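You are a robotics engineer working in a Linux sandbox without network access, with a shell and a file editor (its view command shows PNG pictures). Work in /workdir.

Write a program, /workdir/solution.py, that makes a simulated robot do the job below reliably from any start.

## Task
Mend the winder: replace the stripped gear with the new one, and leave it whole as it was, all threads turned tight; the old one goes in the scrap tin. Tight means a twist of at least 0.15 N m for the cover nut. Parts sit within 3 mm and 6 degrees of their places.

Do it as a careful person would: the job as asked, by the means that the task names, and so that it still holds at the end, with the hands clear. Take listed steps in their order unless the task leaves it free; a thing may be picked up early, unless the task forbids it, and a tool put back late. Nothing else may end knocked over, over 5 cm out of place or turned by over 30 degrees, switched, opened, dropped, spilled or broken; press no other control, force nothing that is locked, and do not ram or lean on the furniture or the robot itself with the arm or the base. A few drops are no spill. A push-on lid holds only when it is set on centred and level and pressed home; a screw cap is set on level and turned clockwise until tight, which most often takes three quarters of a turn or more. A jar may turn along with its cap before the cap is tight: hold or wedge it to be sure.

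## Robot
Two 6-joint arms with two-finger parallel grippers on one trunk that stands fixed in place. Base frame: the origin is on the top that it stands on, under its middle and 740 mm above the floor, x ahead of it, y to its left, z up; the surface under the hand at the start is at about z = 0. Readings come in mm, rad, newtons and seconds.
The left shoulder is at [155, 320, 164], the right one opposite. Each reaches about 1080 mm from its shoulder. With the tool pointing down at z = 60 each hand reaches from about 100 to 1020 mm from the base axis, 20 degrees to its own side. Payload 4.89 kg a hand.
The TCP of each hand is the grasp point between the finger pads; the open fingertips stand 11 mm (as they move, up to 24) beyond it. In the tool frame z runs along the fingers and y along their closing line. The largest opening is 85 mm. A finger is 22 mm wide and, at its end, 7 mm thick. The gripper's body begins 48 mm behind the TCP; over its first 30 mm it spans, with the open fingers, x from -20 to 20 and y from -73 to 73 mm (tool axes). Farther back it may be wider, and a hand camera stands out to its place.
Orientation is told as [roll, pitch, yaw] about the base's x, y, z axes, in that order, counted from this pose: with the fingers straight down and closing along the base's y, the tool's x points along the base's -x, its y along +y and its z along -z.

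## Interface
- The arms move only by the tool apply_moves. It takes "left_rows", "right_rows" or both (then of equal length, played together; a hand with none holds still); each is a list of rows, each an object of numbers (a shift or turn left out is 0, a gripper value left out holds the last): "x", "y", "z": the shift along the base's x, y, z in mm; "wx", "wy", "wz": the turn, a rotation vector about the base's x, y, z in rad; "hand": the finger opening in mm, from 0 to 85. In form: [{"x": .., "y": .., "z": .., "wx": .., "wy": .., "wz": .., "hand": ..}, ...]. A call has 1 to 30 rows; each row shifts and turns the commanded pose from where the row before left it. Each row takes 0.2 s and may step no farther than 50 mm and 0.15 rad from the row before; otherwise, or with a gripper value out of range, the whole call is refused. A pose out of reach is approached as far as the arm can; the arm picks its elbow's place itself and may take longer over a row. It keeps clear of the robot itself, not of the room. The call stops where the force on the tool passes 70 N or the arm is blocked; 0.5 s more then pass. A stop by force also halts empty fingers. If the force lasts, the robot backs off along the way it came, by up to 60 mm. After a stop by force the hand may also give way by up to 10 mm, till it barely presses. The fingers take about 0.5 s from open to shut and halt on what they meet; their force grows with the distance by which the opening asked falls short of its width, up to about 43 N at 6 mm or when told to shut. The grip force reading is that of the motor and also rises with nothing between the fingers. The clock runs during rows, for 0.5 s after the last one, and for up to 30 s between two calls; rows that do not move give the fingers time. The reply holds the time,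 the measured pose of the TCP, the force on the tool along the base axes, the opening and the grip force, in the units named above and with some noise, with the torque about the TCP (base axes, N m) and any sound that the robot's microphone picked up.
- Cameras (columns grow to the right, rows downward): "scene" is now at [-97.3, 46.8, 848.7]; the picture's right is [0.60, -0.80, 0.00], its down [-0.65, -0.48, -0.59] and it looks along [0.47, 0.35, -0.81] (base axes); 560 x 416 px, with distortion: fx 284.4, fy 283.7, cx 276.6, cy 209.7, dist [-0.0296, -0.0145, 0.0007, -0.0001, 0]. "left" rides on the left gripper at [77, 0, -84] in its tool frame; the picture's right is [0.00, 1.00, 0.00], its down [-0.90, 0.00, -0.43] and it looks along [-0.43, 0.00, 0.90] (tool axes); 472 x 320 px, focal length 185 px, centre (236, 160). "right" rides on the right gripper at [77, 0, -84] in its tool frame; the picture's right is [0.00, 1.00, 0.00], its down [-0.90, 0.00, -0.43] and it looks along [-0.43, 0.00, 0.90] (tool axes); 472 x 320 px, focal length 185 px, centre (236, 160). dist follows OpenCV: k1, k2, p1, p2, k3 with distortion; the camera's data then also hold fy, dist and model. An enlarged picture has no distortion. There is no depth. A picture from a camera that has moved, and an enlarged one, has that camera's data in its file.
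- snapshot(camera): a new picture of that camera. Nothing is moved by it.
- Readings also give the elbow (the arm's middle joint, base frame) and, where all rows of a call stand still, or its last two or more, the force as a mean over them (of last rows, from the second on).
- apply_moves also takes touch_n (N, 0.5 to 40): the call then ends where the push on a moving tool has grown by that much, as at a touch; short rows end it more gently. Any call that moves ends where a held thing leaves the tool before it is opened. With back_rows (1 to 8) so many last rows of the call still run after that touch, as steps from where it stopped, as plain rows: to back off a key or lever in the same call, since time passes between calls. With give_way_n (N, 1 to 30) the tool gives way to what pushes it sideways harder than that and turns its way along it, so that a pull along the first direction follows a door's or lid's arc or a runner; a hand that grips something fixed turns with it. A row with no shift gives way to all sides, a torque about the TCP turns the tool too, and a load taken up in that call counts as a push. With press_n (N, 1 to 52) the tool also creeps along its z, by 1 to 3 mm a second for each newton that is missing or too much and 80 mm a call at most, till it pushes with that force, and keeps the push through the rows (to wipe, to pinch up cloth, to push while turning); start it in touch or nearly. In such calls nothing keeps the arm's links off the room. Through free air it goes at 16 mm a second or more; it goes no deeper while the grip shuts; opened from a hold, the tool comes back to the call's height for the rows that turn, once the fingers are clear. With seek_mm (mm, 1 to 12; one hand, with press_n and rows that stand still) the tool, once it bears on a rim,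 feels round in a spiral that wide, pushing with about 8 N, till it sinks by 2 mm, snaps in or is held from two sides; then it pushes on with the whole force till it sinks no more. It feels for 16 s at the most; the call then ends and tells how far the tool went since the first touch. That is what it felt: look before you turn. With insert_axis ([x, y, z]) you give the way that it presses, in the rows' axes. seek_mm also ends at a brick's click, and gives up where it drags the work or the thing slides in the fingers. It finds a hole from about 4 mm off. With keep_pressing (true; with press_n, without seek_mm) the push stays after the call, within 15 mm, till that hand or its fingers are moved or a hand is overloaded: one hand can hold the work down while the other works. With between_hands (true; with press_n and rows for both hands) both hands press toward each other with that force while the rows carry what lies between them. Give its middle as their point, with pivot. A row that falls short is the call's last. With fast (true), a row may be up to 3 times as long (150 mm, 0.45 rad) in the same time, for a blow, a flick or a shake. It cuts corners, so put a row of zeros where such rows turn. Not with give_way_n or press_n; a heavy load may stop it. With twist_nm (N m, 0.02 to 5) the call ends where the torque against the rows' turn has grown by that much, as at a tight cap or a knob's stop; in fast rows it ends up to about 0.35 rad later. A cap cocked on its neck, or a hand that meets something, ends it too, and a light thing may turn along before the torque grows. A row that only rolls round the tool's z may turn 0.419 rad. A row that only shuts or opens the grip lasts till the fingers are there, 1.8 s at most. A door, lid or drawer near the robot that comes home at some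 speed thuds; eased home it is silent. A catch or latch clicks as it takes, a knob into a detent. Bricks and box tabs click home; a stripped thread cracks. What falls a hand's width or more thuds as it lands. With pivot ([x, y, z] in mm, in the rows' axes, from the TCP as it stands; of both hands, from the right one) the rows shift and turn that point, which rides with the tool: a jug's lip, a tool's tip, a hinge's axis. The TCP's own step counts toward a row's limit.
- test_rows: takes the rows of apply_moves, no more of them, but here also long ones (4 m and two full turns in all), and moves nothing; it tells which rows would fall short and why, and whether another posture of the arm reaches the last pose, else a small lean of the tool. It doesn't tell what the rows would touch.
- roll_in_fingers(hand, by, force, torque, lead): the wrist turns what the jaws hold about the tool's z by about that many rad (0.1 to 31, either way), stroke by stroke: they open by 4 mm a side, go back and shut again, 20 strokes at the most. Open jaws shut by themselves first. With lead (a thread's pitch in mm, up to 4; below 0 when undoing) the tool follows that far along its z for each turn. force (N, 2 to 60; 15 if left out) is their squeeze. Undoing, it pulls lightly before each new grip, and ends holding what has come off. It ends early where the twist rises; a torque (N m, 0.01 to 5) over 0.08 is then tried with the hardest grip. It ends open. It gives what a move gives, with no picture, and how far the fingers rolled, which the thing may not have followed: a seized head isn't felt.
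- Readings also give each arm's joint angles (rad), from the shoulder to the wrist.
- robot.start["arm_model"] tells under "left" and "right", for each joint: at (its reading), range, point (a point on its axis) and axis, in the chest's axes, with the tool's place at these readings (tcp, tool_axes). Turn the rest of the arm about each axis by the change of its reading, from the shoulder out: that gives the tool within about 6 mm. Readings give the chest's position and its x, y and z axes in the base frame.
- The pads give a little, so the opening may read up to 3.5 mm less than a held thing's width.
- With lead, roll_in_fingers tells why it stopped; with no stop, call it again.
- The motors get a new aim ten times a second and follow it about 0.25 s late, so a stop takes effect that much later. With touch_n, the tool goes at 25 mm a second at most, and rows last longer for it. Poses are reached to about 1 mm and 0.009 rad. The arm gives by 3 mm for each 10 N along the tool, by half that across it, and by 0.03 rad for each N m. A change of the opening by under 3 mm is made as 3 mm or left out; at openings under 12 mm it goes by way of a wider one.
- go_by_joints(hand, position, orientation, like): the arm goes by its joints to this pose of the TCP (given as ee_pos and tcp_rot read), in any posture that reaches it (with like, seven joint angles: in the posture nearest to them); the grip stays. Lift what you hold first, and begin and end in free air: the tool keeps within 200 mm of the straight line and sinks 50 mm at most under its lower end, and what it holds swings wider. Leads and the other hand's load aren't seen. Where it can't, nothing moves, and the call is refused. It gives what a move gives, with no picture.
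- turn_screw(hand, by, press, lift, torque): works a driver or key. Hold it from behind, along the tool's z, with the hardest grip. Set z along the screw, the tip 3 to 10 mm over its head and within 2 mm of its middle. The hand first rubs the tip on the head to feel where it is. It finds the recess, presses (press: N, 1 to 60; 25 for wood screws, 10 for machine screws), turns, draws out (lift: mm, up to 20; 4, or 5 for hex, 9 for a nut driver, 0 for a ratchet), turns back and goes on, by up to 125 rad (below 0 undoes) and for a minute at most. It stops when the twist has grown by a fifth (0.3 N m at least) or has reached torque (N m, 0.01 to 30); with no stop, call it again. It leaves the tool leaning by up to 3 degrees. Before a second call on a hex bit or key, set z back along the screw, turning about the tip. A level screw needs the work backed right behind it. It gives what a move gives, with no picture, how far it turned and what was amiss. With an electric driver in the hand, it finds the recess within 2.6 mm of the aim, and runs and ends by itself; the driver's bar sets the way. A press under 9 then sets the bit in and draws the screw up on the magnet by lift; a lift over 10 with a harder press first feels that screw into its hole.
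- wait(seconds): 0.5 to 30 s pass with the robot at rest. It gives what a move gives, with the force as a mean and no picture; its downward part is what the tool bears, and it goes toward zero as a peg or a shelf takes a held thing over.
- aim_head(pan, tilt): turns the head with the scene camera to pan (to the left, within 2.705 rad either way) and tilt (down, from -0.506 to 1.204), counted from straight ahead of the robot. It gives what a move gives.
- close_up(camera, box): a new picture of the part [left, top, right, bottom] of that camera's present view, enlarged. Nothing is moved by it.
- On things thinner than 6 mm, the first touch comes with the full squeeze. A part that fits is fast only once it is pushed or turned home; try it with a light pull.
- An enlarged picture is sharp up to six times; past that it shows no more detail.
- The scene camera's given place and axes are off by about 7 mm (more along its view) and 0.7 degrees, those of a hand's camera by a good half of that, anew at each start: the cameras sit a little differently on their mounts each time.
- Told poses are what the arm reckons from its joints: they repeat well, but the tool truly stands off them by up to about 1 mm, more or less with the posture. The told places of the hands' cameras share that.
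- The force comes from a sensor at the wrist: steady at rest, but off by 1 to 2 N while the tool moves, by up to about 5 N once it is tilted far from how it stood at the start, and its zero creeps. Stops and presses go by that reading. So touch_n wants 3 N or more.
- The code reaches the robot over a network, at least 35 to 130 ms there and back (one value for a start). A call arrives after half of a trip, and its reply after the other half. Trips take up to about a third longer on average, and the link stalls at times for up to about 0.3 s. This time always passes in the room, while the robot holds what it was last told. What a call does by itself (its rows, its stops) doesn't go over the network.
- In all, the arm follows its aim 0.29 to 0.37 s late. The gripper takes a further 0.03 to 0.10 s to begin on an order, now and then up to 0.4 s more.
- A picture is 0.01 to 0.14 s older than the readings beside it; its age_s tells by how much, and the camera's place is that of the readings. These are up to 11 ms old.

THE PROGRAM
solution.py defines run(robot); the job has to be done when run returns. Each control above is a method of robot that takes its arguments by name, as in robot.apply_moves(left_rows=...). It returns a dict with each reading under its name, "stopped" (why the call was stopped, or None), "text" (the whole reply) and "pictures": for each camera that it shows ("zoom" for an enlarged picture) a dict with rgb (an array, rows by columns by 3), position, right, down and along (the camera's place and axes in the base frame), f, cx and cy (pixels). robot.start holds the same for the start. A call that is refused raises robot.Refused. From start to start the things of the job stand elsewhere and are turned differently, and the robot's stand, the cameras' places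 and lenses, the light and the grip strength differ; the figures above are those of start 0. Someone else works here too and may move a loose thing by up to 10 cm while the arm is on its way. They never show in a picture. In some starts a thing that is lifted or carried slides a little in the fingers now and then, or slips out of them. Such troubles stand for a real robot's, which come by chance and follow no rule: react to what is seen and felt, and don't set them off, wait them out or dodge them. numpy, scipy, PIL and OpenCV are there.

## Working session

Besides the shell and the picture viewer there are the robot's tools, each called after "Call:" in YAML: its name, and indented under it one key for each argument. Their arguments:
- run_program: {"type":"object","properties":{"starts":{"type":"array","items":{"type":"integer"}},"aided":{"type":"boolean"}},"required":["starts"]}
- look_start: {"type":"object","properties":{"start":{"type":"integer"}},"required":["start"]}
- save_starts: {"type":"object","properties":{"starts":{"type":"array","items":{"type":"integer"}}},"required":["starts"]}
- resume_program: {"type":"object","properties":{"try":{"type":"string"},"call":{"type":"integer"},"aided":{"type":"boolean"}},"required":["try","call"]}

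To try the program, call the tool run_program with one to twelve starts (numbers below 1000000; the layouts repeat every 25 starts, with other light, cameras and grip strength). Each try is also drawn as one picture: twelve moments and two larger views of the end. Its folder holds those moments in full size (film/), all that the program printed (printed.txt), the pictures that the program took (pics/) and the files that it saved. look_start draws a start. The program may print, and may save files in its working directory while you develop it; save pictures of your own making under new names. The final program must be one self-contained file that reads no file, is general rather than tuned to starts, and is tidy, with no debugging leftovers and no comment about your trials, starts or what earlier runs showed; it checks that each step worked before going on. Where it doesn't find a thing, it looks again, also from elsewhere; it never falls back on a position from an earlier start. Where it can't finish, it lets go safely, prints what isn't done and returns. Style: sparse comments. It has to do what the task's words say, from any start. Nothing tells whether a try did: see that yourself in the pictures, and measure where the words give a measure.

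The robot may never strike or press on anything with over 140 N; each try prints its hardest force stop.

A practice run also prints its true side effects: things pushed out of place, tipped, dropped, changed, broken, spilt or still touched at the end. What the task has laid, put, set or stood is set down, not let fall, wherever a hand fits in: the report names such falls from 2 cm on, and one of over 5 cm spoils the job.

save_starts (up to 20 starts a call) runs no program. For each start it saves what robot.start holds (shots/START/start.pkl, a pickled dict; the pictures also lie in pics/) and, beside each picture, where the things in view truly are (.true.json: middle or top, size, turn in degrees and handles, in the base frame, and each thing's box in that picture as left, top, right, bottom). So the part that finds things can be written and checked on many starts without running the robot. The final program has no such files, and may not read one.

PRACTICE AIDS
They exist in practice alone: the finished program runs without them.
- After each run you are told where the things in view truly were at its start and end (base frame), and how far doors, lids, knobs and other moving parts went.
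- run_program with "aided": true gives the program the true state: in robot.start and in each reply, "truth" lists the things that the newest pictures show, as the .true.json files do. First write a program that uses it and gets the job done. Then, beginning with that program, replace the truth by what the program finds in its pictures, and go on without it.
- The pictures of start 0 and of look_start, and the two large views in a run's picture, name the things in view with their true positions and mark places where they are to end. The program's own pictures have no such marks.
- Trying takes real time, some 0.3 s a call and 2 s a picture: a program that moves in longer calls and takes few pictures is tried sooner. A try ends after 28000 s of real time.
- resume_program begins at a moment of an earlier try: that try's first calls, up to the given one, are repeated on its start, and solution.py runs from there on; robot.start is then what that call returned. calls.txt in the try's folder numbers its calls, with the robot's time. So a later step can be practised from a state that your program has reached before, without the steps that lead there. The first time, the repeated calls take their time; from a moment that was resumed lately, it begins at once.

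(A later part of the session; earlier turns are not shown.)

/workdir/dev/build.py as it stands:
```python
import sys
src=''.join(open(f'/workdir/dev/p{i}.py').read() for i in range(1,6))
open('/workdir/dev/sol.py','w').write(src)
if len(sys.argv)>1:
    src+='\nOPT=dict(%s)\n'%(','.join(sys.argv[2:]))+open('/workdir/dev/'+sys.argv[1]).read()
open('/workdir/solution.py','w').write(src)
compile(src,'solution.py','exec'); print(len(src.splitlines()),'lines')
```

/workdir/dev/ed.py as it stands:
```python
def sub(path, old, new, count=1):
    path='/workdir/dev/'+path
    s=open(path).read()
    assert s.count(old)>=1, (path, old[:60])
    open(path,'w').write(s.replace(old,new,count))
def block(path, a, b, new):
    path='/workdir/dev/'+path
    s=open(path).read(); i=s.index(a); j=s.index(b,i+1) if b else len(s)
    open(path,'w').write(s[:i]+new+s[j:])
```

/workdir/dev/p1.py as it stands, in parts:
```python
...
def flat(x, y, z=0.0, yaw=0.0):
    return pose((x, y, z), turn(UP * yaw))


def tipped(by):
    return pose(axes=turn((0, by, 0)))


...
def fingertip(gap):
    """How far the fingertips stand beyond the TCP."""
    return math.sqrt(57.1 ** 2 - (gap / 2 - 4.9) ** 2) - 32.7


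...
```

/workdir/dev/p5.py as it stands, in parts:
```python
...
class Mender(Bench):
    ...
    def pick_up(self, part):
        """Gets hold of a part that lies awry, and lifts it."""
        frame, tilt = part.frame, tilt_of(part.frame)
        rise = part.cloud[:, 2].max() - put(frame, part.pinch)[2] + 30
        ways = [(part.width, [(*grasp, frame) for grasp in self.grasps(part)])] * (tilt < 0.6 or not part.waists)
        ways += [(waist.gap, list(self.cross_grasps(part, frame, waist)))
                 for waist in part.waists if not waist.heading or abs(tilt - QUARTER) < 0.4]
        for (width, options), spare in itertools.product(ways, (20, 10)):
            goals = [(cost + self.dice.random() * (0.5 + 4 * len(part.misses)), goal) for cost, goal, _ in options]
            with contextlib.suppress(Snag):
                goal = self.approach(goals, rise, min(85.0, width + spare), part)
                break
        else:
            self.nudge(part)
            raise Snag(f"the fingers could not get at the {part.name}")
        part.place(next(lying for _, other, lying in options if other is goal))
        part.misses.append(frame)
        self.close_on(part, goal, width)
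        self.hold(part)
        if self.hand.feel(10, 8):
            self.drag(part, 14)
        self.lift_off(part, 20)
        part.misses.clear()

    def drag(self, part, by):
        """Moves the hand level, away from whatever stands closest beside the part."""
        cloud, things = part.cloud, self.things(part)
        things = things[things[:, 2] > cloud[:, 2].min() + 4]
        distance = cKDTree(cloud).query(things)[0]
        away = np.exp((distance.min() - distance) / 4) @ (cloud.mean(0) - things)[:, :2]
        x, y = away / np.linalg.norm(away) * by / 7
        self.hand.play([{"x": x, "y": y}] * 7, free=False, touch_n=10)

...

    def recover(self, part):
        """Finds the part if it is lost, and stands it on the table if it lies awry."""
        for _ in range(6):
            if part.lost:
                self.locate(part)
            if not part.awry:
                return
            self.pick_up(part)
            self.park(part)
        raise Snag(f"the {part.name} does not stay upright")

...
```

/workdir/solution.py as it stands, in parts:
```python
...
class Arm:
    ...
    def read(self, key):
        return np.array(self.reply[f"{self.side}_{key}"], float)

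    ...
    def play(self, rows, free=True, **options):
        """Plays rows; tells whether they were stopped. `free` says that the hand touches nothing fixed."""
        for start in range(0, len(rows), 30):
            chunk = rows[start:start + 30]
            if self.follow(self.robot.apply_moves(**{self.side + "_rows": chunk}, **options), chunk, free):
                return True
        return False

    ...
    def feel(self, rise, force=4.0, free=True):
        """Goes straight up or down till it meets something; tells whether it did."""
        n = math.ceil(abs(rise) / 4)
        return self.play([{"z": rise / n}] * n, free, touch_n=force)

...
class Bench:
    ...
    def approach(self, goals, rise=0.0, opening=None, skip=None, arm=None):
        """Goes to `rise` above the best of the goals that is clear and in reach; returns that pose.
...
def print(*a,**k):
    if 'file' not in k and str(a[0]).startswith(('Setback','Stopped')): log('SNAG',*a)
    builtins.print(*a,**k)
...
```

Call:
run_program:
  starts: [25,26,27,28,29,31,33,34,36,38,45,48]
  aided: true

```text
start 25: the program ran to its end; ended at 457 s after 286 calls; force stops 0; side effects: none; picture: runs/020_start25/film.png
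truly, at the start (base frame, mm): crank wheel middle [310.0, 170.0, 46.0], turned -90.0 degrees; spindle pinion middle [310.0, 290.0, 43.0], turned -90.0 degrees; gear middle [363.0, 36.0, 11.0], turned 36.0 degrees; gear cover middle [310.0, 267.0, 55.0], turned -90.0 degrees; cover nut middle [256.0, 250.0, 58.0], turned -90.0 degrees; cover nut middle [364.0, 250.0, 58.0], turned -90.0 degrees; winding core middle [310.0, 290.0, 91.0], turned -90.0 degrees; stripped gear middle [310.0, 250.0, 31.0], turned -90.0 degrees; scrap tin top [346.0, 542.0, 4.0], turned -62.0 degrees; scrap tin middle [346.0, 542.0, 12.0], turned -62.0 degrees; practice yarn middle [690.0, 600.0, 44.0], turned -76.0 degrees; ball winder middle [310.0, 235.0, 55.0], turned -90.0 degrees; leaflet middle [632.0, 275.0, 133.0], turned -92.0 degrees; spares box middle [690.0, 790.0, 60.0], turned -86.0 degrees
truly, at the end (base frame, mm): crank wheel middle [310.0, 170.0, 46.0], turned -90.0 degrees; gear middle [363.0, 36.0, 11.0], turned 36.0 degrees; gear cover middle [310.0, 268.0, 55.0], turned -90.0 degrees; cover nut middle [256.0, 250.0, 58.0], turned -90.0 degrees; cover nut middle [364.0, 250.0, 58.0], turned -105.0 degrees; winding core middle [310.0, 290.0, 91.0], turned -89.0 degrees; stripped gear middle [310.0, 250.0, 31.0], turned -90.0 degrees; scrap tin top [346.0, 542.0, 4.0], turned -62.0 degrees; ball winder middle [310.0, 236.0, 55.0], turned -90.0 degrees; leaflet middle [632.0, 275.0, 133.0], turned -92.0 degrees; scrap tin middle [346.0, 542.0, 12.0], turned -62.0 degrees; spares box middle [690.0, -320.0, 60.0], turned -93.0 degrees
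Setback: the nut left the fingers.
Setback: nudged.
The winder is mended.
t 457.0 real 2160 tests 47 views 63

start 26: the program ran to its end; ended at 348 s after 215 calls; force stops 0; side effects: none; picture: runs/020_start26/film.png
truly, at the start (base frame, mm): crank wheel middle [310.0, 120.0, 46.0], turned -90.0 degrees; gear middle [452.0, 129.0, 11.0], turned -147.0 degrees; gear cover middle [310.0, 217.0, 55.0], turned -90.0 degrees; cover nut middle [256.0, 200.0, 58.0], turned -90.0 degrees; cover nut middle [364.0, 200.0, 58.0], turned -90.0 degrees; winding core middle [310.0, 240.0, 91.0], turned -90.0 degrees; stripped gear middle [310.0, 200.0, 31.0], turned -90.0 degrees; scrap tin top [316.0, 507.0, 4.0], turned -118.0 degrees; practice yarn middle [690.0, 550.0, 44.0], turned -76.0 degrees; spares box middle [690.0, 740.0, 60.0], turned -86.0 degrees; leaflet middle [639.0, 132.0, 133.0], turned -88.0 degrees; ball winder middle [310.0, 185.0, 55.0], turned -90.0 degrees; scrap tin middle [316.0, 507.0, 12.0], turned -118.0 degrees
truly, at the end (base frame, mm): crank wheel middle [310.0, 120.0, 46.0], turned -90.0 degrees; gear middle [452.0, 129.0, 11.0], turned -147.0 degrees; gear cover middle [310.0, 217.0, 55.0], turned -90.0 degrees; cover nut middle [256.0, 200.0, 58.0], turned -90.0 degrees; cover nut middle [364.0, 200.0, 58.0], turned 136.0 degrees; winding core middle [310.0, 240.0, 91.0], turned -90.0 degrees; stripped gear middle [310.0, 200.0, 31.0], turned -90.0 degrees; scrap tin top [316.0, 507.0, 4.0], turned -118.0 degrees; ball winder middle [310.0, 185.0, 55.0], turned -90.0 degrees; scrap tin middle [316.0, 507.0, 12.0], turned -118.0 degrees; spares box middle [690.0, -370.0, 60.0], turned -93.0 degrees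; leaflet middle [639.0, 132.0, 133.0], turned -88.0 degrees
Setback: the nut left the fingers.
The winder is mended.
t 347.6 real 1722 tests 26 views 49

start 27: the program ran to its end; ended at 534 s after 321 calls; force stops 0; side effects: none; picture: runs/020_start27/film.png
truly, at the start (base frame, mm): crank wheel middle [260.0, 170.0, 46.0], turned -90.0 degrees; spindle pinion middle [260.0, 290.0, 43.0], turned -90.0 degrees; gear middle [387.0, 176.0, 11.0], turned -85.0 degrees; gear cover middle [260.0, 267.0, 55.0], turned -90.0 degrees; cover nut middle [206.0, 250.0, 58.0], turned -90.0 degrees; cover nut middle [314.0, 250.0, 58.0], turned -90.0 degrees; winding core middle [260.0, 290.0, 91.0], turned -90.0 degrees; stripped gear middle [260.0, 250.0, 31.0], turned -90.0 degrees; scrap tin top [355.0, 493.0, 4.0], turned -121.0 degrees; scrap tin middle [355.0, 493.0, 12.0], turned -121.0 degrees; practice yarn middle [640.0, 600.0, 44.0], turned -76.0 degrees; leaflet middle [553.0, 263.0, 133.0], turned -88.0 degrees; ball winder middle [260.0, 235.0, 55.0], turned -90.0 degrees
truly, at the end (base frame, mm): crank wheel middle [260.0, 170.0, 46.0], turned -90.0 degrees; gear middle [387.0, 176.0, 11.0], turned -85.0 degrees; gear cover middle [260.0, 267.0, 55.0], turned -90.0 degrees; cover nut middle [206.0, 250.0, 58.0], turned -90.0 degrees; cover nut middle [314.0, 250.0, 58.0], turned 40.0 degrees; winding core middle [260.0, 290.0, 91.0], turned -90.0 degrees; stripped gear middle [260.0, 250.0, 31.0], turned -90.0 degrees; scrap tin top [355.0, 493.0, 4.0], turned -121.0 degrees; ball winder middle [260.0, 235.0, 55.0], turned -90.0 degrees; leaflet middle [553.0, 263.0, 133.0], turned -88.0 degrees; spares box middle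 [640.0, -320.0, 60.0], turned -93.0 degrees; scrap tin middle [355.0, 493.0, 12.0], turned -121.0 degrees
Setback: the nut left the fingers.
Setback: nudged.
The winder is mended.
t 534.3 real 2245 tests 55 views 69

start 28: the program ran to its end; ended at 343 s after 209 calls; force stops 0; side effects: none; picture: runs/020_start28/film.png
truly, at the start (base frame, mm): crank wheel middle [310.0, 120.0, 46.0], turned -90.0 degrees; spindle pinion middle [310.0, 240.0, 43.0], turned -90.0 degrees; gear middle [172.0, 91.0, 11.0], turned 41.0 degrees; gear cover middle [310.0, 217.0, 55.0], turned -90.0 degrees; cover nut middle [256.0, 200.0, 58.0], turned -90.0 degrees; cover nut middle [364.0, 200.0, 58.0], turned -90.0 degrees; winding core middle [310.0, 240.0, 91.0], turned -90.0 degrees; stripped gear middle [310.0, 200.0, 31.0], turned -90.0 degrees; scrap tin top [411.0, 450.0, 4.0], turned -61.0 degrees; scrap tin middle [411.0, 450.0, 12.0], turned -61.0 degrees; ball winder middle [310.0, 185.0, 55.0], turned -90.0 degrees; leaflet middle [626.0, 176.0, 133.0], turned -89.0 degrees; practice yarn middle [690.0, 550.0, 44.0], turned -76.0 degrees
truly, at the end (base frame, mm): crank wheel middle [310.0, 120.0, 46.0], turned -90.0 degrees; gear middle [172.0, 91.0, 11.0], turned 41.0 degrees; gear cover middle [310.0, 218.0, 55.0], turned -90.0 degrees; cover nut middle [256.0, 200.0, 58.0], turned -90.0 degrees; cover nut middle [364.0, 200.0, 58.0], turned 175.0 degrees; winding core middle [310.0, 240.0, 91.0], turned -85.0 degrees; stripped gear middle [310.0, 200.0, 31.0], turned -90.0 degrees; scrap tin top [411.0, 450.0, 4.0], turned -61.0 degrees; ball winder middle [310.0, 186.0, 55.0], turned -90.0 degrees; scrap tin middle [411.0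, 450.0, 12.0], turned -61.0 degrees; leaflet middle [626.0, 176.0, 133.0], turned -89.0 degrees; spares box middle [690.0, -370.0, 60.0], turned -93.0 degrees
Setback: the nut left the fingers.
The winder is mended.
t 342.6 real 1607 tests 26 views 49

start 29: the program ran to its end; ended at 479 s after 285 calls; force stops 0; side effects: none; picture: runs/020_start29/film.png
truly, at the start (base frame, mm): crank wheel middle [310.0, 120.0, 46.0], turned -90.0 degrees; spindle pinion middle [310.0, 240.0, 43.0], turned -90.0 degrees; gear middle [149.0, 106.0, 11.0], turned -179.0 degrees; gear cover middle [310.0, 218.0, 55.0], turned -90.0 degrees; cover nut middle [256.0, 200.0, 58.0], turned -90.0 degrees; cover nut middle [364.0, 200.0, 58.0], turned -90.0 degrees; winding core middle [310.0, 240.0, 91.0], turned -90.0 degrees; stripped gear middle [310.0, 200.0, 31.0], turned -90.0 degrees; scrap tin top [228.0, 450.0, 4.0], turned -91.0 degrees; leaflet middle [628.0, 141.0, 133.0], turned -84.0 degrees; ball winder middle [310.0, 185.0, 55.0], turned -90.0 degrees; scrap tin middle [228.0, 450.0, 12.0], turned -91.0 degrees; practice yarn middle [690.0, 550.0, 44.0], turned -76.0 degrees
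truly, at the end (base frame, mm): crank wheel middle [310.0, 120.0, 46.0], turned -90.0 degrees; gear middle [149.0, 106.0, 11.0], turned -179.0 degrees; gear cover middle [310.0, 217.0, 55.0], turned -90.0 degrees; cover nut middle [256.0, 200.0, 58.0], turned -90.0 degrees; cover nut middle [364.0, 200.0, 58.0], turned 25.0 degrees; winding core middle [310.0, 240.0, 91.0], turned -90.0 degrees; stripped gear middle [310.0, 200.0, 31.0], turned -90.0 degrees; scrap tin top [228.0, 450.0, 4.0], turned -91.0 degrees; ball winder middle [310.0, 185.0, 55.0], turned -90.0 degrees; scrap tin middle [228.0, 450.0, 12.0], turned -91.0 degrees; leaflet middle [628.0, 141.0, 133.0], turned -84.0 degrees; spares box middle [690.0, -370.0, 60.0], turned -93.0 degrees
Setback: the nut left the fingers.
Setback: nudged.
The winder is mended.
t 478.9 real 2239 tests 47 views 63

start 31: the program ran to its end; ended at 593 s after 355 calls; force stops 0; side effects: none; picture: runs/020_start31/film.png
truly, at the start (base frame, mm): crank wheel middle [310.0, 120.0, 46.0], turned -90.0 degrees; spindle pinion middle [310.0, 240.0, 43.0], turned -90.0 degrees; gear middle [117.0, 106.0, 11.0], turned 65.0 degrees; gear cover middle [310.0, 217.0, 55.0], turned -90.0 degrees; cover nut middle [256.0, 200.0, 58.0], turned -90.0 degrees; cover nut middle [364.0, 200.0, 58.0], turned -90.0 degrees; winding core middle [310.0, 240.0, 91.0], turned -90.0 degrees; stripped gear middle [310.0, 200.0, 31.0], turned -90.0 degrees; scrap tin top [255.0, 501.0, 4.0], turned -85.0 degrees; leaflet middle [606.0, 177.0, 133.0], turned -82.0 degrees; ball winder middle [310.0, 185.0, 55.0], turned -90.0 degrees; practice yarn middle [690.0, 550.0, 44.0], turned -76.0 degrees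; spares box middle [690.0, 740.0, 60.0], turned -86.0 degrees; scrap tin middle [255.0, 501.0, 12.0], turned -85.0 degrees
truly, at the end (base frame, mm): crank wheel middle [310.0, 120.0, 46.0], turned -90.0 degrees; gear middle [117.0, 106.0, 11.0], turned 65.0 degrees; gear cover middle [310.0, 218.0, 55.0], turned -90.0 degrees; cover nut middle [256.0, 200.0, 58.0], turned -90.0 degrees; cover nut middle [364.0, 200.0, 58.0], turned 137.0 degrees; winding core middle [310.0, 240.0, 91.0], turned -85.0 degrees; stripped gear middle [310.0, 200.0, 31.0], turned -90.0 degrees; scrap tin top [255.0, 501.0, 4.0], turned -85.0 degrees; ball winder middle [310.0, 185.0, 55.0], turned -90.0 degrees; leaflet middle [606.0, 177.0, 133.0], turned -82.0 degrees; scrap tin middle [255.0, 501.0, 12.0], turned -85.0 degrees; spares box middle [690.0, -370.0, 60.0], turned -93.0 degrees
Setback: the nut left the fingers.
Setback: nudged.
The winder is mended.
t 592.5 real 2417 tests 64 views 82

start 33: the program ran to its end; ended at 456 s after 285 calls; force stops 0; side effects: none; picture: runs/020_start33/film.png
truly, at the start (base frame, mm): crank wheel middle [310.0, 170.0, 46.0], turned -90.0 degrees; gear middle [277.0, 18.0, 11.0], turned -109.0 degrees; gear cover middle [310.0, 267.0, 55.0], turned -90.0 degrees; cover nut middle [256.0, 250.0, 58.0], turned -90.0 degrees; cover nut middle [364.0, 250.0, 58.0], turned -90.0 degrees; winding core middle [310.0, 290.0, 91.0], turned -90.0 degrees; stripped gear middle [310.0, 250.0, 31.0], turned -90.0 degrees; scrap tin top [274.0, 520.0, 4.0], turned -80.0 degrees; practice yarn middle [690.0, 600.0, 44.0], turned -76.0 degrees; spares box middle [690.0, 790.0, 60.0], turned -86.0 degrees; leaflet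 middle [575.0, 261.0, 133.0], turned -70.0 degrees; ball winder middle [310.0, 235.0, 55.0], turned -90.0 degrees; scrap tin middle [274.0, 520.0, 12.0], turned -80.0 degrees
truly, at the end (base frame, mm): crank wheel middle [310.0, 170.0, 46.0], turned -90.0 degrees; gear middle [277.0, 18.0, 11.0], turned -109.0 degrees; gear cover middle [310.0, 267.0, 55.0], turned -90.0 degrees; cover nut middle [256.0, 250.0, 58.0], turned -90.0 degrees; cover nut middle [364.0, 250.0, 58.0], turned 151.0 degrees; winding core middle [310.0, 290.0, 91.0], turned -89.0 degrees; stripped gear middle [310.0, 250.0, 31.0], turned -90.0 degrees; scrap tin top [274.0, 520.0, 4.0], turned -80.0 degrees; ball winder middle [310.0, 235.0, 55.0], turned -90.0 degrees; leaflet middle [575.0, 261.0, 133.0], turned -70.0 degrees; scrap tin middle [274.0, 520.0, 12.0], turned -80.0 degrees; spares box middle [690.0, -320.0, 60.0], turned -93.0 degrees
Setback: the nut left the fingers.
Setback: nudged.
The winder is mended.
t 456.4 real 2065 tests 47 views 63

start 34: the program ran to its end; ended at 354 s after 229 calls; force stops 0; side effects: none; picture: runs/020_start34/film.png
truly, at the start (base frame, mm): crank wheel middle [260.0, 170.0, 46.0], turned -90.0 degrees; gear middle [153.0, -7.0, 11.0], turned 17.0 degrees; gear cover middle [260.0, 267.0, 55.0], turned -90.0 degrees; cover nut middle [206.0, 250.0, 58.0], turned -90.0 degrees; cover nut middle [314.0, 250.0, 58.0], turned -90.0 degrees; winding core middle [260.0, 290.0, 91.0], turned -90.0 degrees; scrap tin top [346.0, 498.0, 4.0], turned -52.0 degrees; leaflet middle [550.0, 265.0, 133.0], turned -89.0 degrees; practice yarn middle [640.0, 600.0, 44.0], turned -76.0 degrees; spares box middle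 [640.0, 790.0, 60.0], turned -86.0 degrees; scrap tin middle [346.0, 498.0, 12.0], turned -52.0 degrees; ball winder middle [260.0, 235.0, 55.0], turned -90.0 degrees
truly, at the end (base frame, mm): crank wheel middle [260.0, 170.0, 46.0], turned -90.0 degrees; gear middle [153.0, -7.0, 11.0], turned 17.0 degrees; gear cover middle [260.0, 267.0, 55.0], turned -90.0 degrees; cover nut middle [206.0, 250.0, 58.0], turned -90.0 degrees; cover nut middle [314.0, 250.0, 58.0], turned -16.0 degrees; winding core middle [260.0, 290.0, 91.0], turned -90.0 degrees; stripped gear middle [260.0, 250.0, 31.0], turned -90.0 degrees; scrap tin top [346.0, 498.0, 4.0], turned -52.0 degrees; ball winder middle [260.0, 235.0, 55.0], turned -90.0 degrees; leaflet middle [550.0, 265.0, 133.0], turned -89.0 degrees; spares box middle [640.0, -320.0, 60.0], turned -93.0 degrees; scrap tin middle [346.0, 498.0, 12.0], turned -52.0 degrees
Setback: the nut left the fingers.
The winder is mended.
t 354.3 real 1804 tests 28 views 51

start 36: the program ran to its end; ended at 520 s after 327 calls; force stops 0; side effects: none; picture: runs/020_start36/film.png
truly, at the start (base frame, mm): crank wheel middle [310.0, 170.0, 46.0], turned -90.0 degrees; gear middle [319.0, 34.0, 11.0], turned 54.0 degrees; gear cover middle [310.0, 267.0, 55.0], turned -90.0 degrees; cover nut middle [256.0, 250.0, 58.0], turned -90.0 degrees; cover nut middle [364.0, 250.0, 58.0], turned -90.0 degrees; winding core middle [310.0, 290.0, 91.0], turned -90.0 degrees; stripped gear middle [310.0, 250.0, 31.0], turned -90.0 degrees; scrap tin top [389.0, 516.0, 4.0], turned -88.0 degrees; leaflet middle [585.0, 102.0, 133.0], turned -74.0 degrees; practice yarn middle [690.0, 600.0, 44.0], turned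 -76.0 degrees; scrap tin middle [389.0, 516.0, 12.0], turned -88.0 degrees; ball winder middle [310.0, 235.0, 55.0], turned -90.0 degrees; spares box middle [690.0, 790.0, 60.0], turned -86.0 degrees
truly, at the end (base frame, mm): crank wheel middle [310.0, 170.0, 46.0], turned -90.0 degrees; gear middle [319.0, 34.0, 11.0], turned 54.0 degrees; gear cover middle [310.0, 268.0, 55.0], turned -90.0 degrees; cover nut middle [256.0, 250.0, 58.0], turned -90.0 degrees; cover nut middle [364.0, 250.0, 58.0], turned 114.0 degrees; winding core middle [311.0, 290.0, 91.0], turned -90.0 degrees; stripped gear middle [310.0, 250.0, 31.0], turned -90.0 degrees; scrap tin top [389.0, 516.0, 4.0], turned -88.0 degrees; ball winder middle [310.0, 235.0, 55.0], turned -90.0 degrees; scrap tin middle [389.0, 516.0, 12.0], turned -88.0 degrees; leaflet middle [585.0, 102.0, 133.0], turned -74.0 degrees; spares box middle [690.0, -320.0, 60.0], turned -93.0 degrees
Setback: the nut left the fingers.
Setback: nudged.
Setback: the fingers did not get the nut.
The winder is mended.
t 519.7 real 2253 tests 55 views 75

start 38: the program ran to its end; ended at 402 s after 256 calls; force stops 0; side effects: none; picture: runs/020_start38/film.png
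truly, at the start (base frame, mm): crank wheel middle [310.0, 120.0, 46.0], turned -90.0 degrees; spindle pinion middle [310.0, 240.0, 43.0], turned -90.0 degrees; gear middle [241.0, -91.0, 11.0], turned 15.0 degrees; gear cover middle [310.0, 217.0, 55.0], turned -90.0 degrees; cover nut middle [256.0, 200.0, 58.0], turned -90.0 degrees; cover nut middle [364.0, 200.0, 58.0], turned -90.0 degrees; winding core middle [310.0, 240.0, 91.0], turned -90.0 degrees; stripped gear middle [310.0, 200.0, 31.0], turned -90.0 degrees; scrap tin top [250.0, 402.0, 4.0], turned -98.0 degrees; leaflet middle [580.0, 189.0, 133.0], turned -75.0 degrees; ball winder middle [310.0, 185.0, 55.0], turned -90.0 degrees; practice yarn middle [690.0, 550.0, 44.0], turned -76.0 degrees; spares box middle [690.0, 740.0, 60.0], turned -86.0 degrees
truly, at the end (base frame, mm): crank wheel middle [311.0, 121.0, 46.0], turned -90.0 degrees; gear middle [241.0, -91.0, 11.0], turned 15.0 degrees; gear cover middle [310.0, 218.0, 55.0], turned -90.0 degrees; cover nut middle [256.0, 201.0, 58.0], turned -90.0 degrees; cover nut middle [364.0, 201.0, 58.0], turned -82.0 degrees; winding core middle [310.0, 241.0, 91.0], turned -90.0 degrees; stripped gear middle [310.0, 201.0, 31.0], turned -90.0 degrees; scrap tin top [250.0, 402.0, 4.0], turned -98.0 degrees; ball winder middle [310.0, 186.0, 55.0], turned -90.0 degrees; scrap tin middle [250.0, 402.0, 12.0], turned -98.0 degrees; leaflet middle [580.0, 189.0, 133.0], turned -75.0 degrees; spares box middle [690.0, -370.0, 60.0], turned -93.0 degrees
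Setback: the nut left the fingers.
Setback: nudged.
The winder is mended.
t 402.4 real 1915 tests 39 views 57

start 45: the program ran to its end; ended at 334 s after 207 calls; force stops 0; side effects: none; picture: runs/020_start45/film.png
truly, at the start (base frame, mm): crank wheel middle [310.0, 120.0, 46.0], turned -90.0 degrees; spindle pinion middle [310.0, 240.0, 43.0], turned -90.0 degrees; gear middle [253.0, -64.0, 11.0], turned 119.0 degrees; gear cover middle [310.0, 217.0, 55.0], turned -90.0 degrees; cover nut middle [256.0, 200.0, 58.0], turned -90.0 degrees; cover nut middle [364.0, 200.0, 58.0], turned -90.0 degrees; winding core middle [310.0, 240.0, 91.0], turned -90.0 degrees; stripped gear middle [310.0, 200.0, 31.0], turned -90.0 degrees; scrap tin top [400.0, 496.0, 4.0], turned -75.0 degrees; scrap tin middle [400.0, 496.0, 12.0], turned -75.0 degrees; ball winder middle [310.0, 185.0, 55.0], turned -90.0 degrees; leaflet middle [630.0, 223.0, 133.0], turned -98.0 degrees; practice yarn middle [690.0, 550.0, 44.0], turned -76.0 degrees; spares box middle [690.0, 740.0, 60.0], turned -86.0 degrees
truly, at the end (base frame, mm): crank wheel middle [310.0, 120.0, 46.0], turned -90.0 degrees; gear middle [253.0, -64.0, 11.0], turned 119.0 degrees; gear cover middle [310.0, 217.0, 55.0], turned -90.0 degrees; cover nut middle [256.0, 200.0, 58.0], turned -90.0 degrees; cover nut middle [364.0, 200.0, 58.0], turned 41.0 degrees; winding core middle [310.0, 240.0, 91.0], turned -90.0 degrees; stripped gear middle [310.0, 200.0, 31.0], turned -90.0 degrees; scrap tin top [400.0, 496.0, 4.0], turned -75.0 degrees; ball winder middle [310.0, 185.0, 55.0], turned -90.0 degrees; leaflet middle [630.0, 223.0, 133.0], turned -98.0 degrees;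 spares box middle [690.0, -370.0, 60.0], turned -93.0 degrees; scrap tin middle [400.0, 496.0, 12.0], turned -75.0 degrees
Setback: the nut left the fingers.
The winder is mended.
t 334.3 real 1675 tests 26 views 47

start 48: the program ran to its end; ended at 314 s after 198 calls; force stops 0; side effects: none; picture: runs/020_start48/film.png
truly, at the start (base frame, mm): crank wheel middle [310.0, 170.0, 46.0], turned -90.0 degrees; gear middle [176.0, 161.0, 11.0], turned -150.0 degrees; gear cover middle [310.0, 267.0, 55.0], turned -90.0 degrees; cover nut middle [256.0, 250.0, 58.0], turned -90.0 degrees; cover nut middle [364.0, 250.0, 58.0], turned -90.0 degrees; winding core middle [310.0, 290.0, 91.0], turned -90.0 degrees; stripped gear middle [310.0, 250.0, 31.0], turned -90.0 degrees; scrap tin top [388.0, 562.0, 4.0], turned -79.0 degrees; leaflet middle [628.0, 195.0, 133.0], turned -96.0 degrees; practice yarn middle [690.0, 600.0, 44.0], turned -76.0 degrees; scrap tin middle [388.0, 562.0, 12.0], turned -79.0 degrees; spares box middle [690.0, 790.0, 60.0], turned -86.0 degrees; ball winder middle [310.0, 235.0, 55.0], turned -90.0 degrees
truly, at the end (base frame, mm): crank wheel middle [310.0, 170.0, 46.0], turned -90.0 degrees; gear middle [176.0, 161.0, 11.0], turned -150.0 degrees; gear cover middle [310.0, 267.0, 55.0], turned -90.0 degrees; cover nut middle [256.0, 250.0, 58.0], turned -90.0 degrees; cover nut middle [364.0, 250.0, 58.0], turned 177.0 degrees; winding core middle [310.0, 290.0, 91.0], turned -90.0 degrees; stripped gear middle [310.0, 250.0, 31.0], turned -90.0 degrees; scrap tin top [388.0, 562.0, 4.0], turned -79.0 degrees; ball winder middle [310.0, 235.0, 55.0], turned -90.0 degrees; leaflet middle [628.0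, 195.0, 133.0], turned -96.0 degrees; spares box middle [690.0, -320.0, 60.0], turned -93.0 degrees; scrap tin middle [388.0, 562.0, 12.0], turned -79.0 degrees
Setback: the nut left the fingers.
The winder is mended.
t 313.6 real 1550 tests 24 views 45
```

```bash
cd /workdir
for d in runs/020_*; do echo "$(basename $d) $(grep -h 'SLIDE\|NOSNAP' $d/log.txt | awk '{printf "%s %.0f ",$3,$4}') $(grep -h '< check_hold core' $d/log.txt | tail -n +2 | sed 's/.*core \([A-Za-z]*\).*ERR \(\[[^]]*\]\).* d \(\[[^]]*\]\).*/\1 \2 \3/' | tr '\n' ' ') | $(grep -h 'snap' $d/log.txt | sed 's/.* p \(\[[^]]*\]\).* F \(\[[^]]*\]\).* g \([0-9.]*\).*/\1 \2 g\3/' | tr '\n' ' ')"; done | cut -c1-250
for d in runs/020_*; do grep -q NUDGE $d/log.txt && echo "$(basename $d) $(grep -h '< examine nut True' $d/log.txt | sed 's/.*at \(\[[^]]*\]\).* t\([0-9]*\) ERR.*/\1 t\2/' | head -2 | tr '\n' ' ') $(grep -h -B1 '< drag' $d/log.txt | head -1 | sed 's/.* F \(\[[^]]*\]\)\(.*\)/\1 \2/' | cut -c1-60)"; done
```

```text
020_start25 SLIDE 11  True [0.9 0.5 1.7] [-0.29  0.19 -9.17]  | [310.9, 290.5, 114.0] [-3.5, -1.2, 31.3] g32.5 
020_start26 SLIDE 11 NOSNAP 0  True [-0.1  0.4 -1. ] [ -0.64  -0.22 -11.64]  | [310.1, 239.7, 154.0] [-2.3, 0.8, 23.6] g16.0 
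020_start27 NOSNAP 0  True [-0.6 -0.2  0. ] [-0.89 -0.13  0.  ]  | [260.9, 289.9, 154.3] [-2.8, 0.0, 30.0] g15.9 
020_start28 SLIDE 10  True [0.8 0.  0.8] [ 0.11  0.18 -9.54]  | [310.5, 240.4, 114.3] [-3.7, 1.4, 26.3] g32.5 
020_start29 SLIDE 21  True [-0.  -0.4 -0.7] [  0.03  -0.15 -21.13]  | [310.3, 240.0, 124.9] [-5.1, -0.1, 37.9] g31.7 
020_start31 SLIDE 12  True [-0.5 -0.4  0.1] [ -0.    -0.12 -11.92]  | [310.7, 240.1, 115.8] [-4.0, 1.1, 25.5] g31.9 
020_start33 SLIDE 11 NOSNAP 0  True [-0.8 -0.6 -0.5] [ -0.35  -0.26 -11.67]  | [310.2, 290.0, 153.8] [-1.7, 0.6, 16.1] g15.9 
020_start34 SLIDE 20 NOSNAP 0  True [-0.  -0.2 -0.8] [ -0.35   0.01 -20.04]  | [260.7, 289.2, 153.9] [-2.6, 0.2, 24.9] g16.3 
020_start36 SLIDE 25 NOSNAP 0  True [-0.4 -0.1  0. ] [  0.23   0.01 -24.96]  | [311.1, 290.7, 154.0] [-3.1, -0.9, 29.7] g16.1 
020_start38  True [-0.   0.5 -0.4] [ 0.29  0.14 -0.  ]  | [309.6, 240.4, 103.4] [-3.0, 1.4, 30.5] g33.1 
020_start45  True [-0.7  0.1  0. ] [-0.34 -0.23 -0.  ]  | [310.0, 238.4, 103.3] [-6.0, 1.8, 39.9] g33.3 
020_start48  True [ 0.4 -0.4 -0.1] [-0.66 -0.16 -0.  ]  | [310.3, 288.2, 103.5] [-3.9, 2.2, 26.0] g33.1 
020_start25 [504.  259.3  13.5] t90 [505.6 259.9  13.5] t90  [1.2, 0.9, 1.1]  Mz -0.01 g 0.0  row 4 (left hand): the forc
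020_start27 [425.9 354.2  20. ] t180 [390.8 356.2  20. ] t180  [1.9, -0.2, 6.1]  Mz -0.01 g 0.0  
020_start29 [470.5 148.6  20. ] t180 [434.4 141.6  20. ] t180  [1.8, -0.3, 4.3]  Mz 0.01 g 0.0  
020_start31 [394.9 199.3  20. ] t180 [394.3 199.6  20. ] t180  [-0.6, 0.7, -0.8]  Mz 0.05 g 0.0  
020_start33 [504.1  59.9  20. ] t180 [470.4  58.6  20. ] t180  [1.3, 0.6, 4.3]  Mz 0.0 g 0.0  
020_start36 [444.3 214.7  13.5] t90 [447.8 209.3  13.5] t90  [-0.2, -0.2, -0.5]  Mz 0.0 g 0.0  row 5 (left hand): the for
020_start38 [365.2 226.3  48.4] t0 [364.4 227.8  53.4] t50  [0.1, 1.2, 3.3]  Mz -0.02 g 0.0  row 3 (left hand): the forc
```

```bash
cd /workdir; for s in 25 31 36; do echo == $s; grep -A12 NUDGE runs/020_start$s/log.txt | grep " mv" | head -4 | cut -c13-150; done; grep -B8 "did not get the" runs/020_start36/log.txt | grep -v view | cut -c1-170; grep -A40 "nudged" runs/020_start31/log.txt | grep "< " | cut -c1-150 | head; grep -c "examine nut" runs/020_start31/log.txt
```

```text
== 25
      mv l 12  p [490.2, 263.0, 62.8] [0.001, 0.004, 0.523] F [0.8, 0.3, 0.4] Mz 0.01 g 0.0  
      mv l 5 {'touch_n': 4.0} p [490.5, 263.1, 49.8] [0.002, 0.003, 0.525] F [0.4, 0.2, 0.4] Mz -0.01 g 0.0  row 5 (left hand): the force 
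      mv l 1  p [490.5, 263.1, 49.8] [0.002, 0.003, 0.525] F [-0.1, 0.3, 2.7] Mz -0.01 g 0.0  
      mv l 7 {'touch_n': 10} p [482.8, 265.0, 52.5] [-0.003, -0.007, 0.525] F [1.2, 0.9, 1.1] Mz -0.01 g 0.0  row 4 (left hand): the force
== 31
      mv l 21  p [405.2, 198.8, 54.5] [0.002, 0.403, -0.003] F [-0.2, 0.6, -0.4] Mz 0.05 g 0.0  
      mv l 5 {'touch_n': 4.0} p [405.4, 198.3, 44.6] [0.002, 0.403, -0.001] F [-0.3, 0.1, 0.3] Mz 0.03 g 0.0  row 5 (left hand): the force
      mv l 1  p [405.5, 198.2, 44.3] [0.002, 0.403, -0.001] F [-0.3, 0.0, 1.8] Mz 0.05 g 0.0  
      mv l 7 {'touch_n': 10} p [440.5, 198.7, 43.2] [0.002, 0.403, -0.001] F [-0.6, 0.7, -0.8] Mz 0.05 g 0.0  
== 36
      mv l 26  p [434.6, 204.1, 62.2] [-0.003, 0.005, 0.525] F [-0.1, -0.6, -0.5] Mz 0.01 g 0.0  
      mv l 5 {'touch_n': 4.0} p [434.7, 204.1, 49.4] [-0.003, 0.005, 0.525] F [0.4, 0.1, 1.1] Mz -0.01 g 0.0  row 5 (left hand): the force
      mv l 1  p [434.7, 204.1, 49.4] [-0.003, 0.005, 0.525] F [-0.2, -0.1, 3.1] Mz 0.01 g 0.0  
      mv l 7 {'touch_n': 10} p [424.5, 201.4, 51.4] [-0.007, -0.003, 0.525] F [-0.2, -0.2, -0.5] Mz 0.0 g 0.0  row 5 (left hand): the forc
 221.1 c129   < hunt nut True at [447.8 209.3  13.5] y-121 t90 ERR [0.6 0.7 0.5] true y239 t90  
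 221.1 c129   < locate nut  at [447.8 209.3  13.5] y-121 t90 ERR [0.6 0.7 0.5] true y239 t90  
 221.1 c129   > pick_up nut
 225.9 c131       mv l 11  p [431.3, 196.3, 78.2] [0.366, 0.283, -2.007] F [0.4, 0.3, -0.9] Mz 0.0 g 46.3  
 225.9 c131   > close_on nut
 229.0 c132       mv l 11 {'touch_n': 5} p [432.2, 196.0, 36.0] [0.365, 0.283, -2.009] F [1.5, -0.2, -0.6] Mz -0.01 g 46.3  row 11 (left hand): the force on the tool chan
 230.1 c133       mv l 2  p [430.7, 196.5, 39.2] [0.366, 0.283, -2.007] F [0.9, 0.5, -1.0] Mz -0.03 g 46.3  
 231.4 c134       mv l 1  p [430.5, 196.5, 40.7] [0.368, 0.281, -2.007] F [-0.7, 0.1, 3.5] Mz -0.02 g 22.9  
 231.4 c134 SNAG Setback: the fingers did not get the nut.
 214.2 c121     < sight winder True at [310.3 199.9  -0. ] y0 t0 ERR [0.3 0.4 0.5] true y0 t0 [(0.8, 0.67)] 
 231.1 c130   < examine nut True at [394.3 199.6  20. ] y0 t180 ERR [ 0.3 -0.4  0. ] true y184 t180  
 231.1 c130   < hunt nut True at [394.3 199.6  20. ] y0 t180 ERR [ 0.3 -0.4  0. ] true y184 t180  
 231.1 c130   < locate nut  at [394.3 199.6  20. ] y0 t180 ERR [ 0.3 -0.4  0. ] true y184 t180  
 243.1 c135   < close_on nut  at [394.3 199.6  20. ] y0 t180 ERR [ 0.3 -0.4  0. ] true y184 t180  
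 246.3 c137   < pick_up nut  at [393.7 199.3  50. ] y90 t180 ERR [-0.3 -0.7 30. ] true y184 t180  
12
```

```bash
cd /workdir/dev; python3 - <<'E'
from ed import *
block('p5.py','''    def drag(self''','''    def recover(self''','''    def drag(self, part, by, **options):
        """Moves the hand level, away from whatever stands closest beside the part."""
        cloud, things = part.cloud, self.things(part)
        things = things[things[:, 2] > cloud[:, 2].min() + 4]
        distance = cKDTree(cloud).query(things)[0]
        away = np.exp((distance.min() - distance) / 4) @ (cloud.mean(0) - things)[:, :2]
        x, y = away / np.linalg.norm(away) * 2
        self.hand.play([{"x": x, "y": y}] * round(by / 2), **options)

    def nudge(self, part):
        """Draws a part that is hemmed in toward the open, with the shut fingertips on its top."""
        cloud = part.cloud
        top = cloud[cloud[:, 2] > cloud[:, 2].max() - 2].mean(0)
        goals = [(self.dice.random() + 9 * abs(lean), flat(*top, yaw) @ tipped(lean) @ flat(0, 0, fingertip(0)))
                 for yaw in np.arange(12) * math.pi / 6 for lean in (0.0, 0.4, -0.4)]
        self.approach(goals, 12, 0, part)
        part.lost = True
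        if self.hand.feel(-20):
            self.drag(part, 30, press_n=4)

''')
sub('p5.py',"self.drag(part, 14)","self.drag(part, 14, touch_n=10)")
E
python3 build.py; cat > lint.py <<'E'
import ast,re,collections
s=open('/workdir/solution.py').read(); t=ast.parse(s)
words=collections.Counter(re.findall(r'[A-Za-z_]\w*',re.sub(r'""".*?"""|#.*','',s,flags=re.S if 0 else 0)))
defs=set()
for n in ast.walk(t):
    if isinstance(n,(ast.FunctionDef,ast.ClassDef)): defs.add(n.name)
    if isinstance(n,(ast.Import,ast.ImportFrom)): defs|={(a.asname or a.name) for a in n.names}
    if isinstance(n,ast.Name) and isinstance(n.ctx,ast.Store): defs.add(n.id)
    if isinstance(n,ast.Attribute) and isinstance(n.ctx,ast.Store): defs.add(n.attr)
print('once:',[d for d in defs if words[d]<2])
for f in ast.walk(t):
    if isinstance(f,ast.FunctionDef):
        st={n.id for n in ast.walk(f) if isinstance(n,ast.Name) and isinstance(n.ctx,ast.Store)}|{a.arg for a in f.args.args}
        ld={n.id for n in ast.walk(f) if isinstance(n,ast.Name) and isinstance(n.ctx,ast.Load)}
        if st-ld-{'_'}: print(f.name,st-ld-{'_'})
L=[len(l) for l in s.split('\n')]; print('lines',len(L),'>120:',sum(l>120 for l in L),'>130:',sum(l>130 for l in L),'max',max(L))
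E
python3 lint.py; sed -n '1,/^def match/p' p1.py
```

```text
1641 lines
once: ['hit', 'run']
stand {'self'}
lines 1642 >120: 34 >130: 10 max 143
"""Mends the ball winder: the left hand takes it apart and rebuilds it, the right one holds it down."""
import contextlib
import functools
import itertools
import math
import operator
from collections import namedtuple

import cv2
import numpy as np
from scipy.spatial import ConvexHull, cKDTree
from scipy.spatial.transform import Rotation

UP = np.array([0.0, 0.0, 1.0])
DOWN = np.diag([-1.0, 1.0, -1.0])
QUARTER = math.pi / 2
first = operator.itemgetter(0)


# Frames

def turn(vector):
    return Rotation.from_rotvec(vector).as_matrix()


def pose(place=(0, 0, 0), axes=np.eye(3)):
    frame = np.eye(4)
    frame[:3, :3], frame[:3, 3] = axes, place
    return frame


def flat(x, y, z=0.0, yaw=0.0):
    return pose((x, y, z), turn(UP * yaw))


def tipped(by):
    return pose(axes=turn((0, by, 0)))


def put(frame, points):
    return np.asarray(points, float) @ frame[:3, :3].T + frame[:3, 3]


def yaw_of(frame):
    return math.atan2(frame[1, 0] - frame[0, 1], frame[0, 0] + frame[1, 1])


def tilt_of(frame):
    return math.acos(min(1.0, max(-1.0, frame[2, 2])))


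# Shapes: edges to look for, and convex blocks that hide things and must not be hit

TEAL, RED, AMBER = (-1, 0.3, 0.7), (1, -1, 0), (1, 0, -1)
LIGHT, DARK, WHITE = (0.3, 0.35, 0.35), (-0.33, -0.33, -0.33), (0, 0.2, 0.8)
Shape = namedtuple("Shape", "edges blocks holes", defaults=[()])


def edges(points, normals, tint, drop, blur):
    """Rows of: point, outward normal, colour weights, wall height under the point (-1: skip the near side), blur."""
    n = len(points)
    return np.column_stack([points, normals, np.tile(tint, (n, 1)), np.full(n, drop), np.full(n, blur)])


def ring(radius, z, tint, at=(0, 0), drop=0.0, n=60, lobe=0.0, blur=0.0):
    a = np.arange(n) * 2 * np.pi / n
    r = radius + lobe * np.cos(10 * a)
    b = a + np.arctan(10 * lobe * np.sin(10 * a) / r)
    points = np.column_stack([at[0] + r * np.cos(a), at[1] + r * np.sin(a), np.full(n, z)])
    return edges(points, np.column_stack([np.cos(b), np.sin(b), np.zeros(n)]), tint, drop, blur)


def line(a, b, z, normal, tint, drop=0.0, n=30):
    return edges(np.linspace((*a, z), (*b, z), n), np.tile([*normal, 0], (n, 1)), tint, drop, 0.0)


def rectangle(x, y0, y1, z, tint, drop=0.0, n=30, corner=4.0):
    ends = [line((corner - x, y), (x - corner, y), z, (0, out), tint, drop, n) for y, out in ((y0, -1), (y1, 1))]
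    sides = [line((out * x, y0 + corner), (out * x, y1 - corner), z, (out, 0), tint, drop, n) for out in (-1, 1)]
    return np.vstack(ends + sides)


def brick(xs, ys, zs):
    return np.array([(x, y, z) for x in xs for y in ys for z in zs], float)


def drum(radius, z0, z1, at=(0, 0), top=None):
    return np.vstack([ring(radius, z0, DARK, at, n=16)[:, :3], ring(top or radius, z1, DARK, at, n=16)[:, :3]])


def mouth(radius, z, at=(0, 0)):
    """The rim of a hole; it opens downward if it lies at z = 0, else upward."""
    return ring(radius, z, DARK, at, n=12)[:, :3]


def shape(edge_sets, blocks, holes=()):
    return Shape(np.vstack(edge_sets), blocks, holes)


def fingertip(gap):
    """How far the fingertips stand beyond the TCP."""
    return math.sqrt(57.1 ** 2 - (gap / 2 - 4.9) ** 2) - 32.7


def finger_blocks(gap):
    g, t = gap / 2, fingertip(gap)
    links = [(11, [(g, t), (g + 7, t), (g + 7, t - 39), (g, t - 39)]),
             (8, [(g + 7, t - 10), (g + 12, t - 14), (g + 22, t - 44), (g + 22, t - 56), (g + 2, t - 56), (g + 2, t - 36)]),
             (19.5, [(g + 1, t - 47), (g + 14, t - 45), (g + 14, t - 57), (19, -82), (7, -76)]),
             (12, [(g + 14, t - 43), (g + 27, t - 43), (g + 36, -70), (g + 30, -85), (25, -85)])]
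    blocks = [np.array([(x, side * y, z) for x in (-w, w) for y, z in corners]) for w, corners in links for side in (-1, 1)]
    return blocks + [brick((-20, 20), (-36, 36), (-56, -90))]


PAD_FRAME = pose(axes=np.array([[0, 0, 1], [1, 0, 0], [0, 1, 0.0]]))


def pad_edges(gap):
    g, t = gap / 2 + 0.3, fingertip(gap) - 2.1
    return np.vstack([edge for s in (-1, 1) for edge in (
        line((s * (g + 1.5), t), (s * (g + 5.3), t), 11, (0, 1), DARK, n=6),
        line((s * g, t - 3), (s * g, t - 30), -11, (-s, 0), DARK, n=10),
        line((s * (g + 6.3), t - 2), (s * (g + 6.3), t - 10), 11, (s, 0), DARK, n=6))])


# Vision

MOUNT_SPREAD = np.array([0.012, 0.012, 0.012, 5, 5, 6])
TABLE_COLOUR = np.float32([150, 140, 115])


def camera_frame(picture):
    axes = np.column_stack([picture[k] for k in ("right", "down", "along")])
    return pose(picture["position"], Rotation.from_matrix(axes).as_matrix())


class View:
    """A picture with its camera; `roof` holds, for each pixel, the height under which things are hidden."""

    def __init__(self, picture, mount, tool, gap, gain=1.0):
        self.rgb = picture["rgb"] * np.float32(gain)
        self.soft = cv2.GaussianBlur(self.rgb, (0, 0), 0.8)
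        self.told = camera_frame(picture)
        self.f = np.array([picture["f"], picture.get("fy", picture["f"])])
        self.centre = np.array([picture["cx"], picture["cy"]]) - 0.5
        self.tool, self.gap = tool, gap
        self.remount(mount)

    def remount(self, mount):
        frame = self.told @ pose(mount[3:], turn(mount[:3]))
        self.place, self.axes = frame[:3, 3], frame[:3, :3]
        self.open = np.full(self.rgb.shape[:2], -99, np.float32)
        self.roof = self.open.copy()
        for block in finger_blocks(self.gap):
            self.paint(self.roof, put(self.tool, block), 999)

    @property
    def bare(self):
        """Mask of the pixels that look like the table."""
        ratio = np.log((self.soft + 4) / (TABLE_COLOUR + 4))
        return cv2.medianBlur(((np.ptp(ratio, axis=2) < 0.14) & (np.abs(ratio.mean(2) + 0.18) < 0.47)).astype(np.uint8), 3)

    def paint(self, canvas, points, value):
        if np.min((points - self.place) @ self.axes[:, 2]) > 1:
            corners = np.clip(self.project(points), -9000, 9000).round().astype(np.int32)
            cv2.fillConvexPoly(canvas, cv2.convexHull(corners), float(value))

    def roof_with(self, blocks):
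        roof = self.open.copy()
        for block in sorted(blocks, key=lambda b: b[:, 2].min()):
            self.paint(roof, block, block[:, 2].min())
        return np.maximum(roof, self.roof)

    def project(self, points):
        q = (points - self.place) @ self.axes
        return q[..., :2] / np.maximum(q[..., 2:], 1.0) * self.f + self.centre

    def hit(self, pixels, z):
        q = (np.asarray(pixels, float) - self.centre) / self.f
        ray = np.concatenate([q, np.ones_like(q[..., :1])], -1) @ self.axes.T
        return self.place + ray * (z - self.place[2]) / np.minimum(ray[..., 2:], -1e-3)


def sample(image, pixels, border=None):
    p = pixels.astype(np.float32)
    if border is None:
        return cv2.remap(image, p[..., 0], p[..., 1], cv2.INTER_LINEAR, borderMode=cv2.BORDER_REPLICATE)
    return cv2.remap(image, p[..., 0], p[..., 1], cv2.INTER_NEAREST, borderValue=border)


def outline(model, frame, view):
    """The edge points as this view sees them: world points, pixels, outward pixel normals, px per mm, usable."""
    points, normals, drop = put(frame, model[:, :3]), model[:, 3:6] @ frame[:3, :3].T, model[:, 9]
    facing = np.sum((view.place - points) * normals, 1) > 0
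    points = points - np.outer(facing * np.maximum(drop, 0), frame[:3, 2])
    uv = view.project(points)
    along = view.project(points + np.cross(frame[:3, 2], normals) * 0.2) - uv
    across = along[:, ::-1] * (1, -1) / (np.linalg.norm(along, axis=1, keepdims=True) + 1e-9)
    across *= np.sign(np.sum((view.project(points + normals * 0.2) - uv) * across, 1))[:, None]
    scale = view.f[0] / np.maximum((points - view.place) @ view.axes[:, 2], 1)
    return points, uv, across, scale, ~(facing & (drop < 0))


def match(model, frame, view, roof, reach):
```

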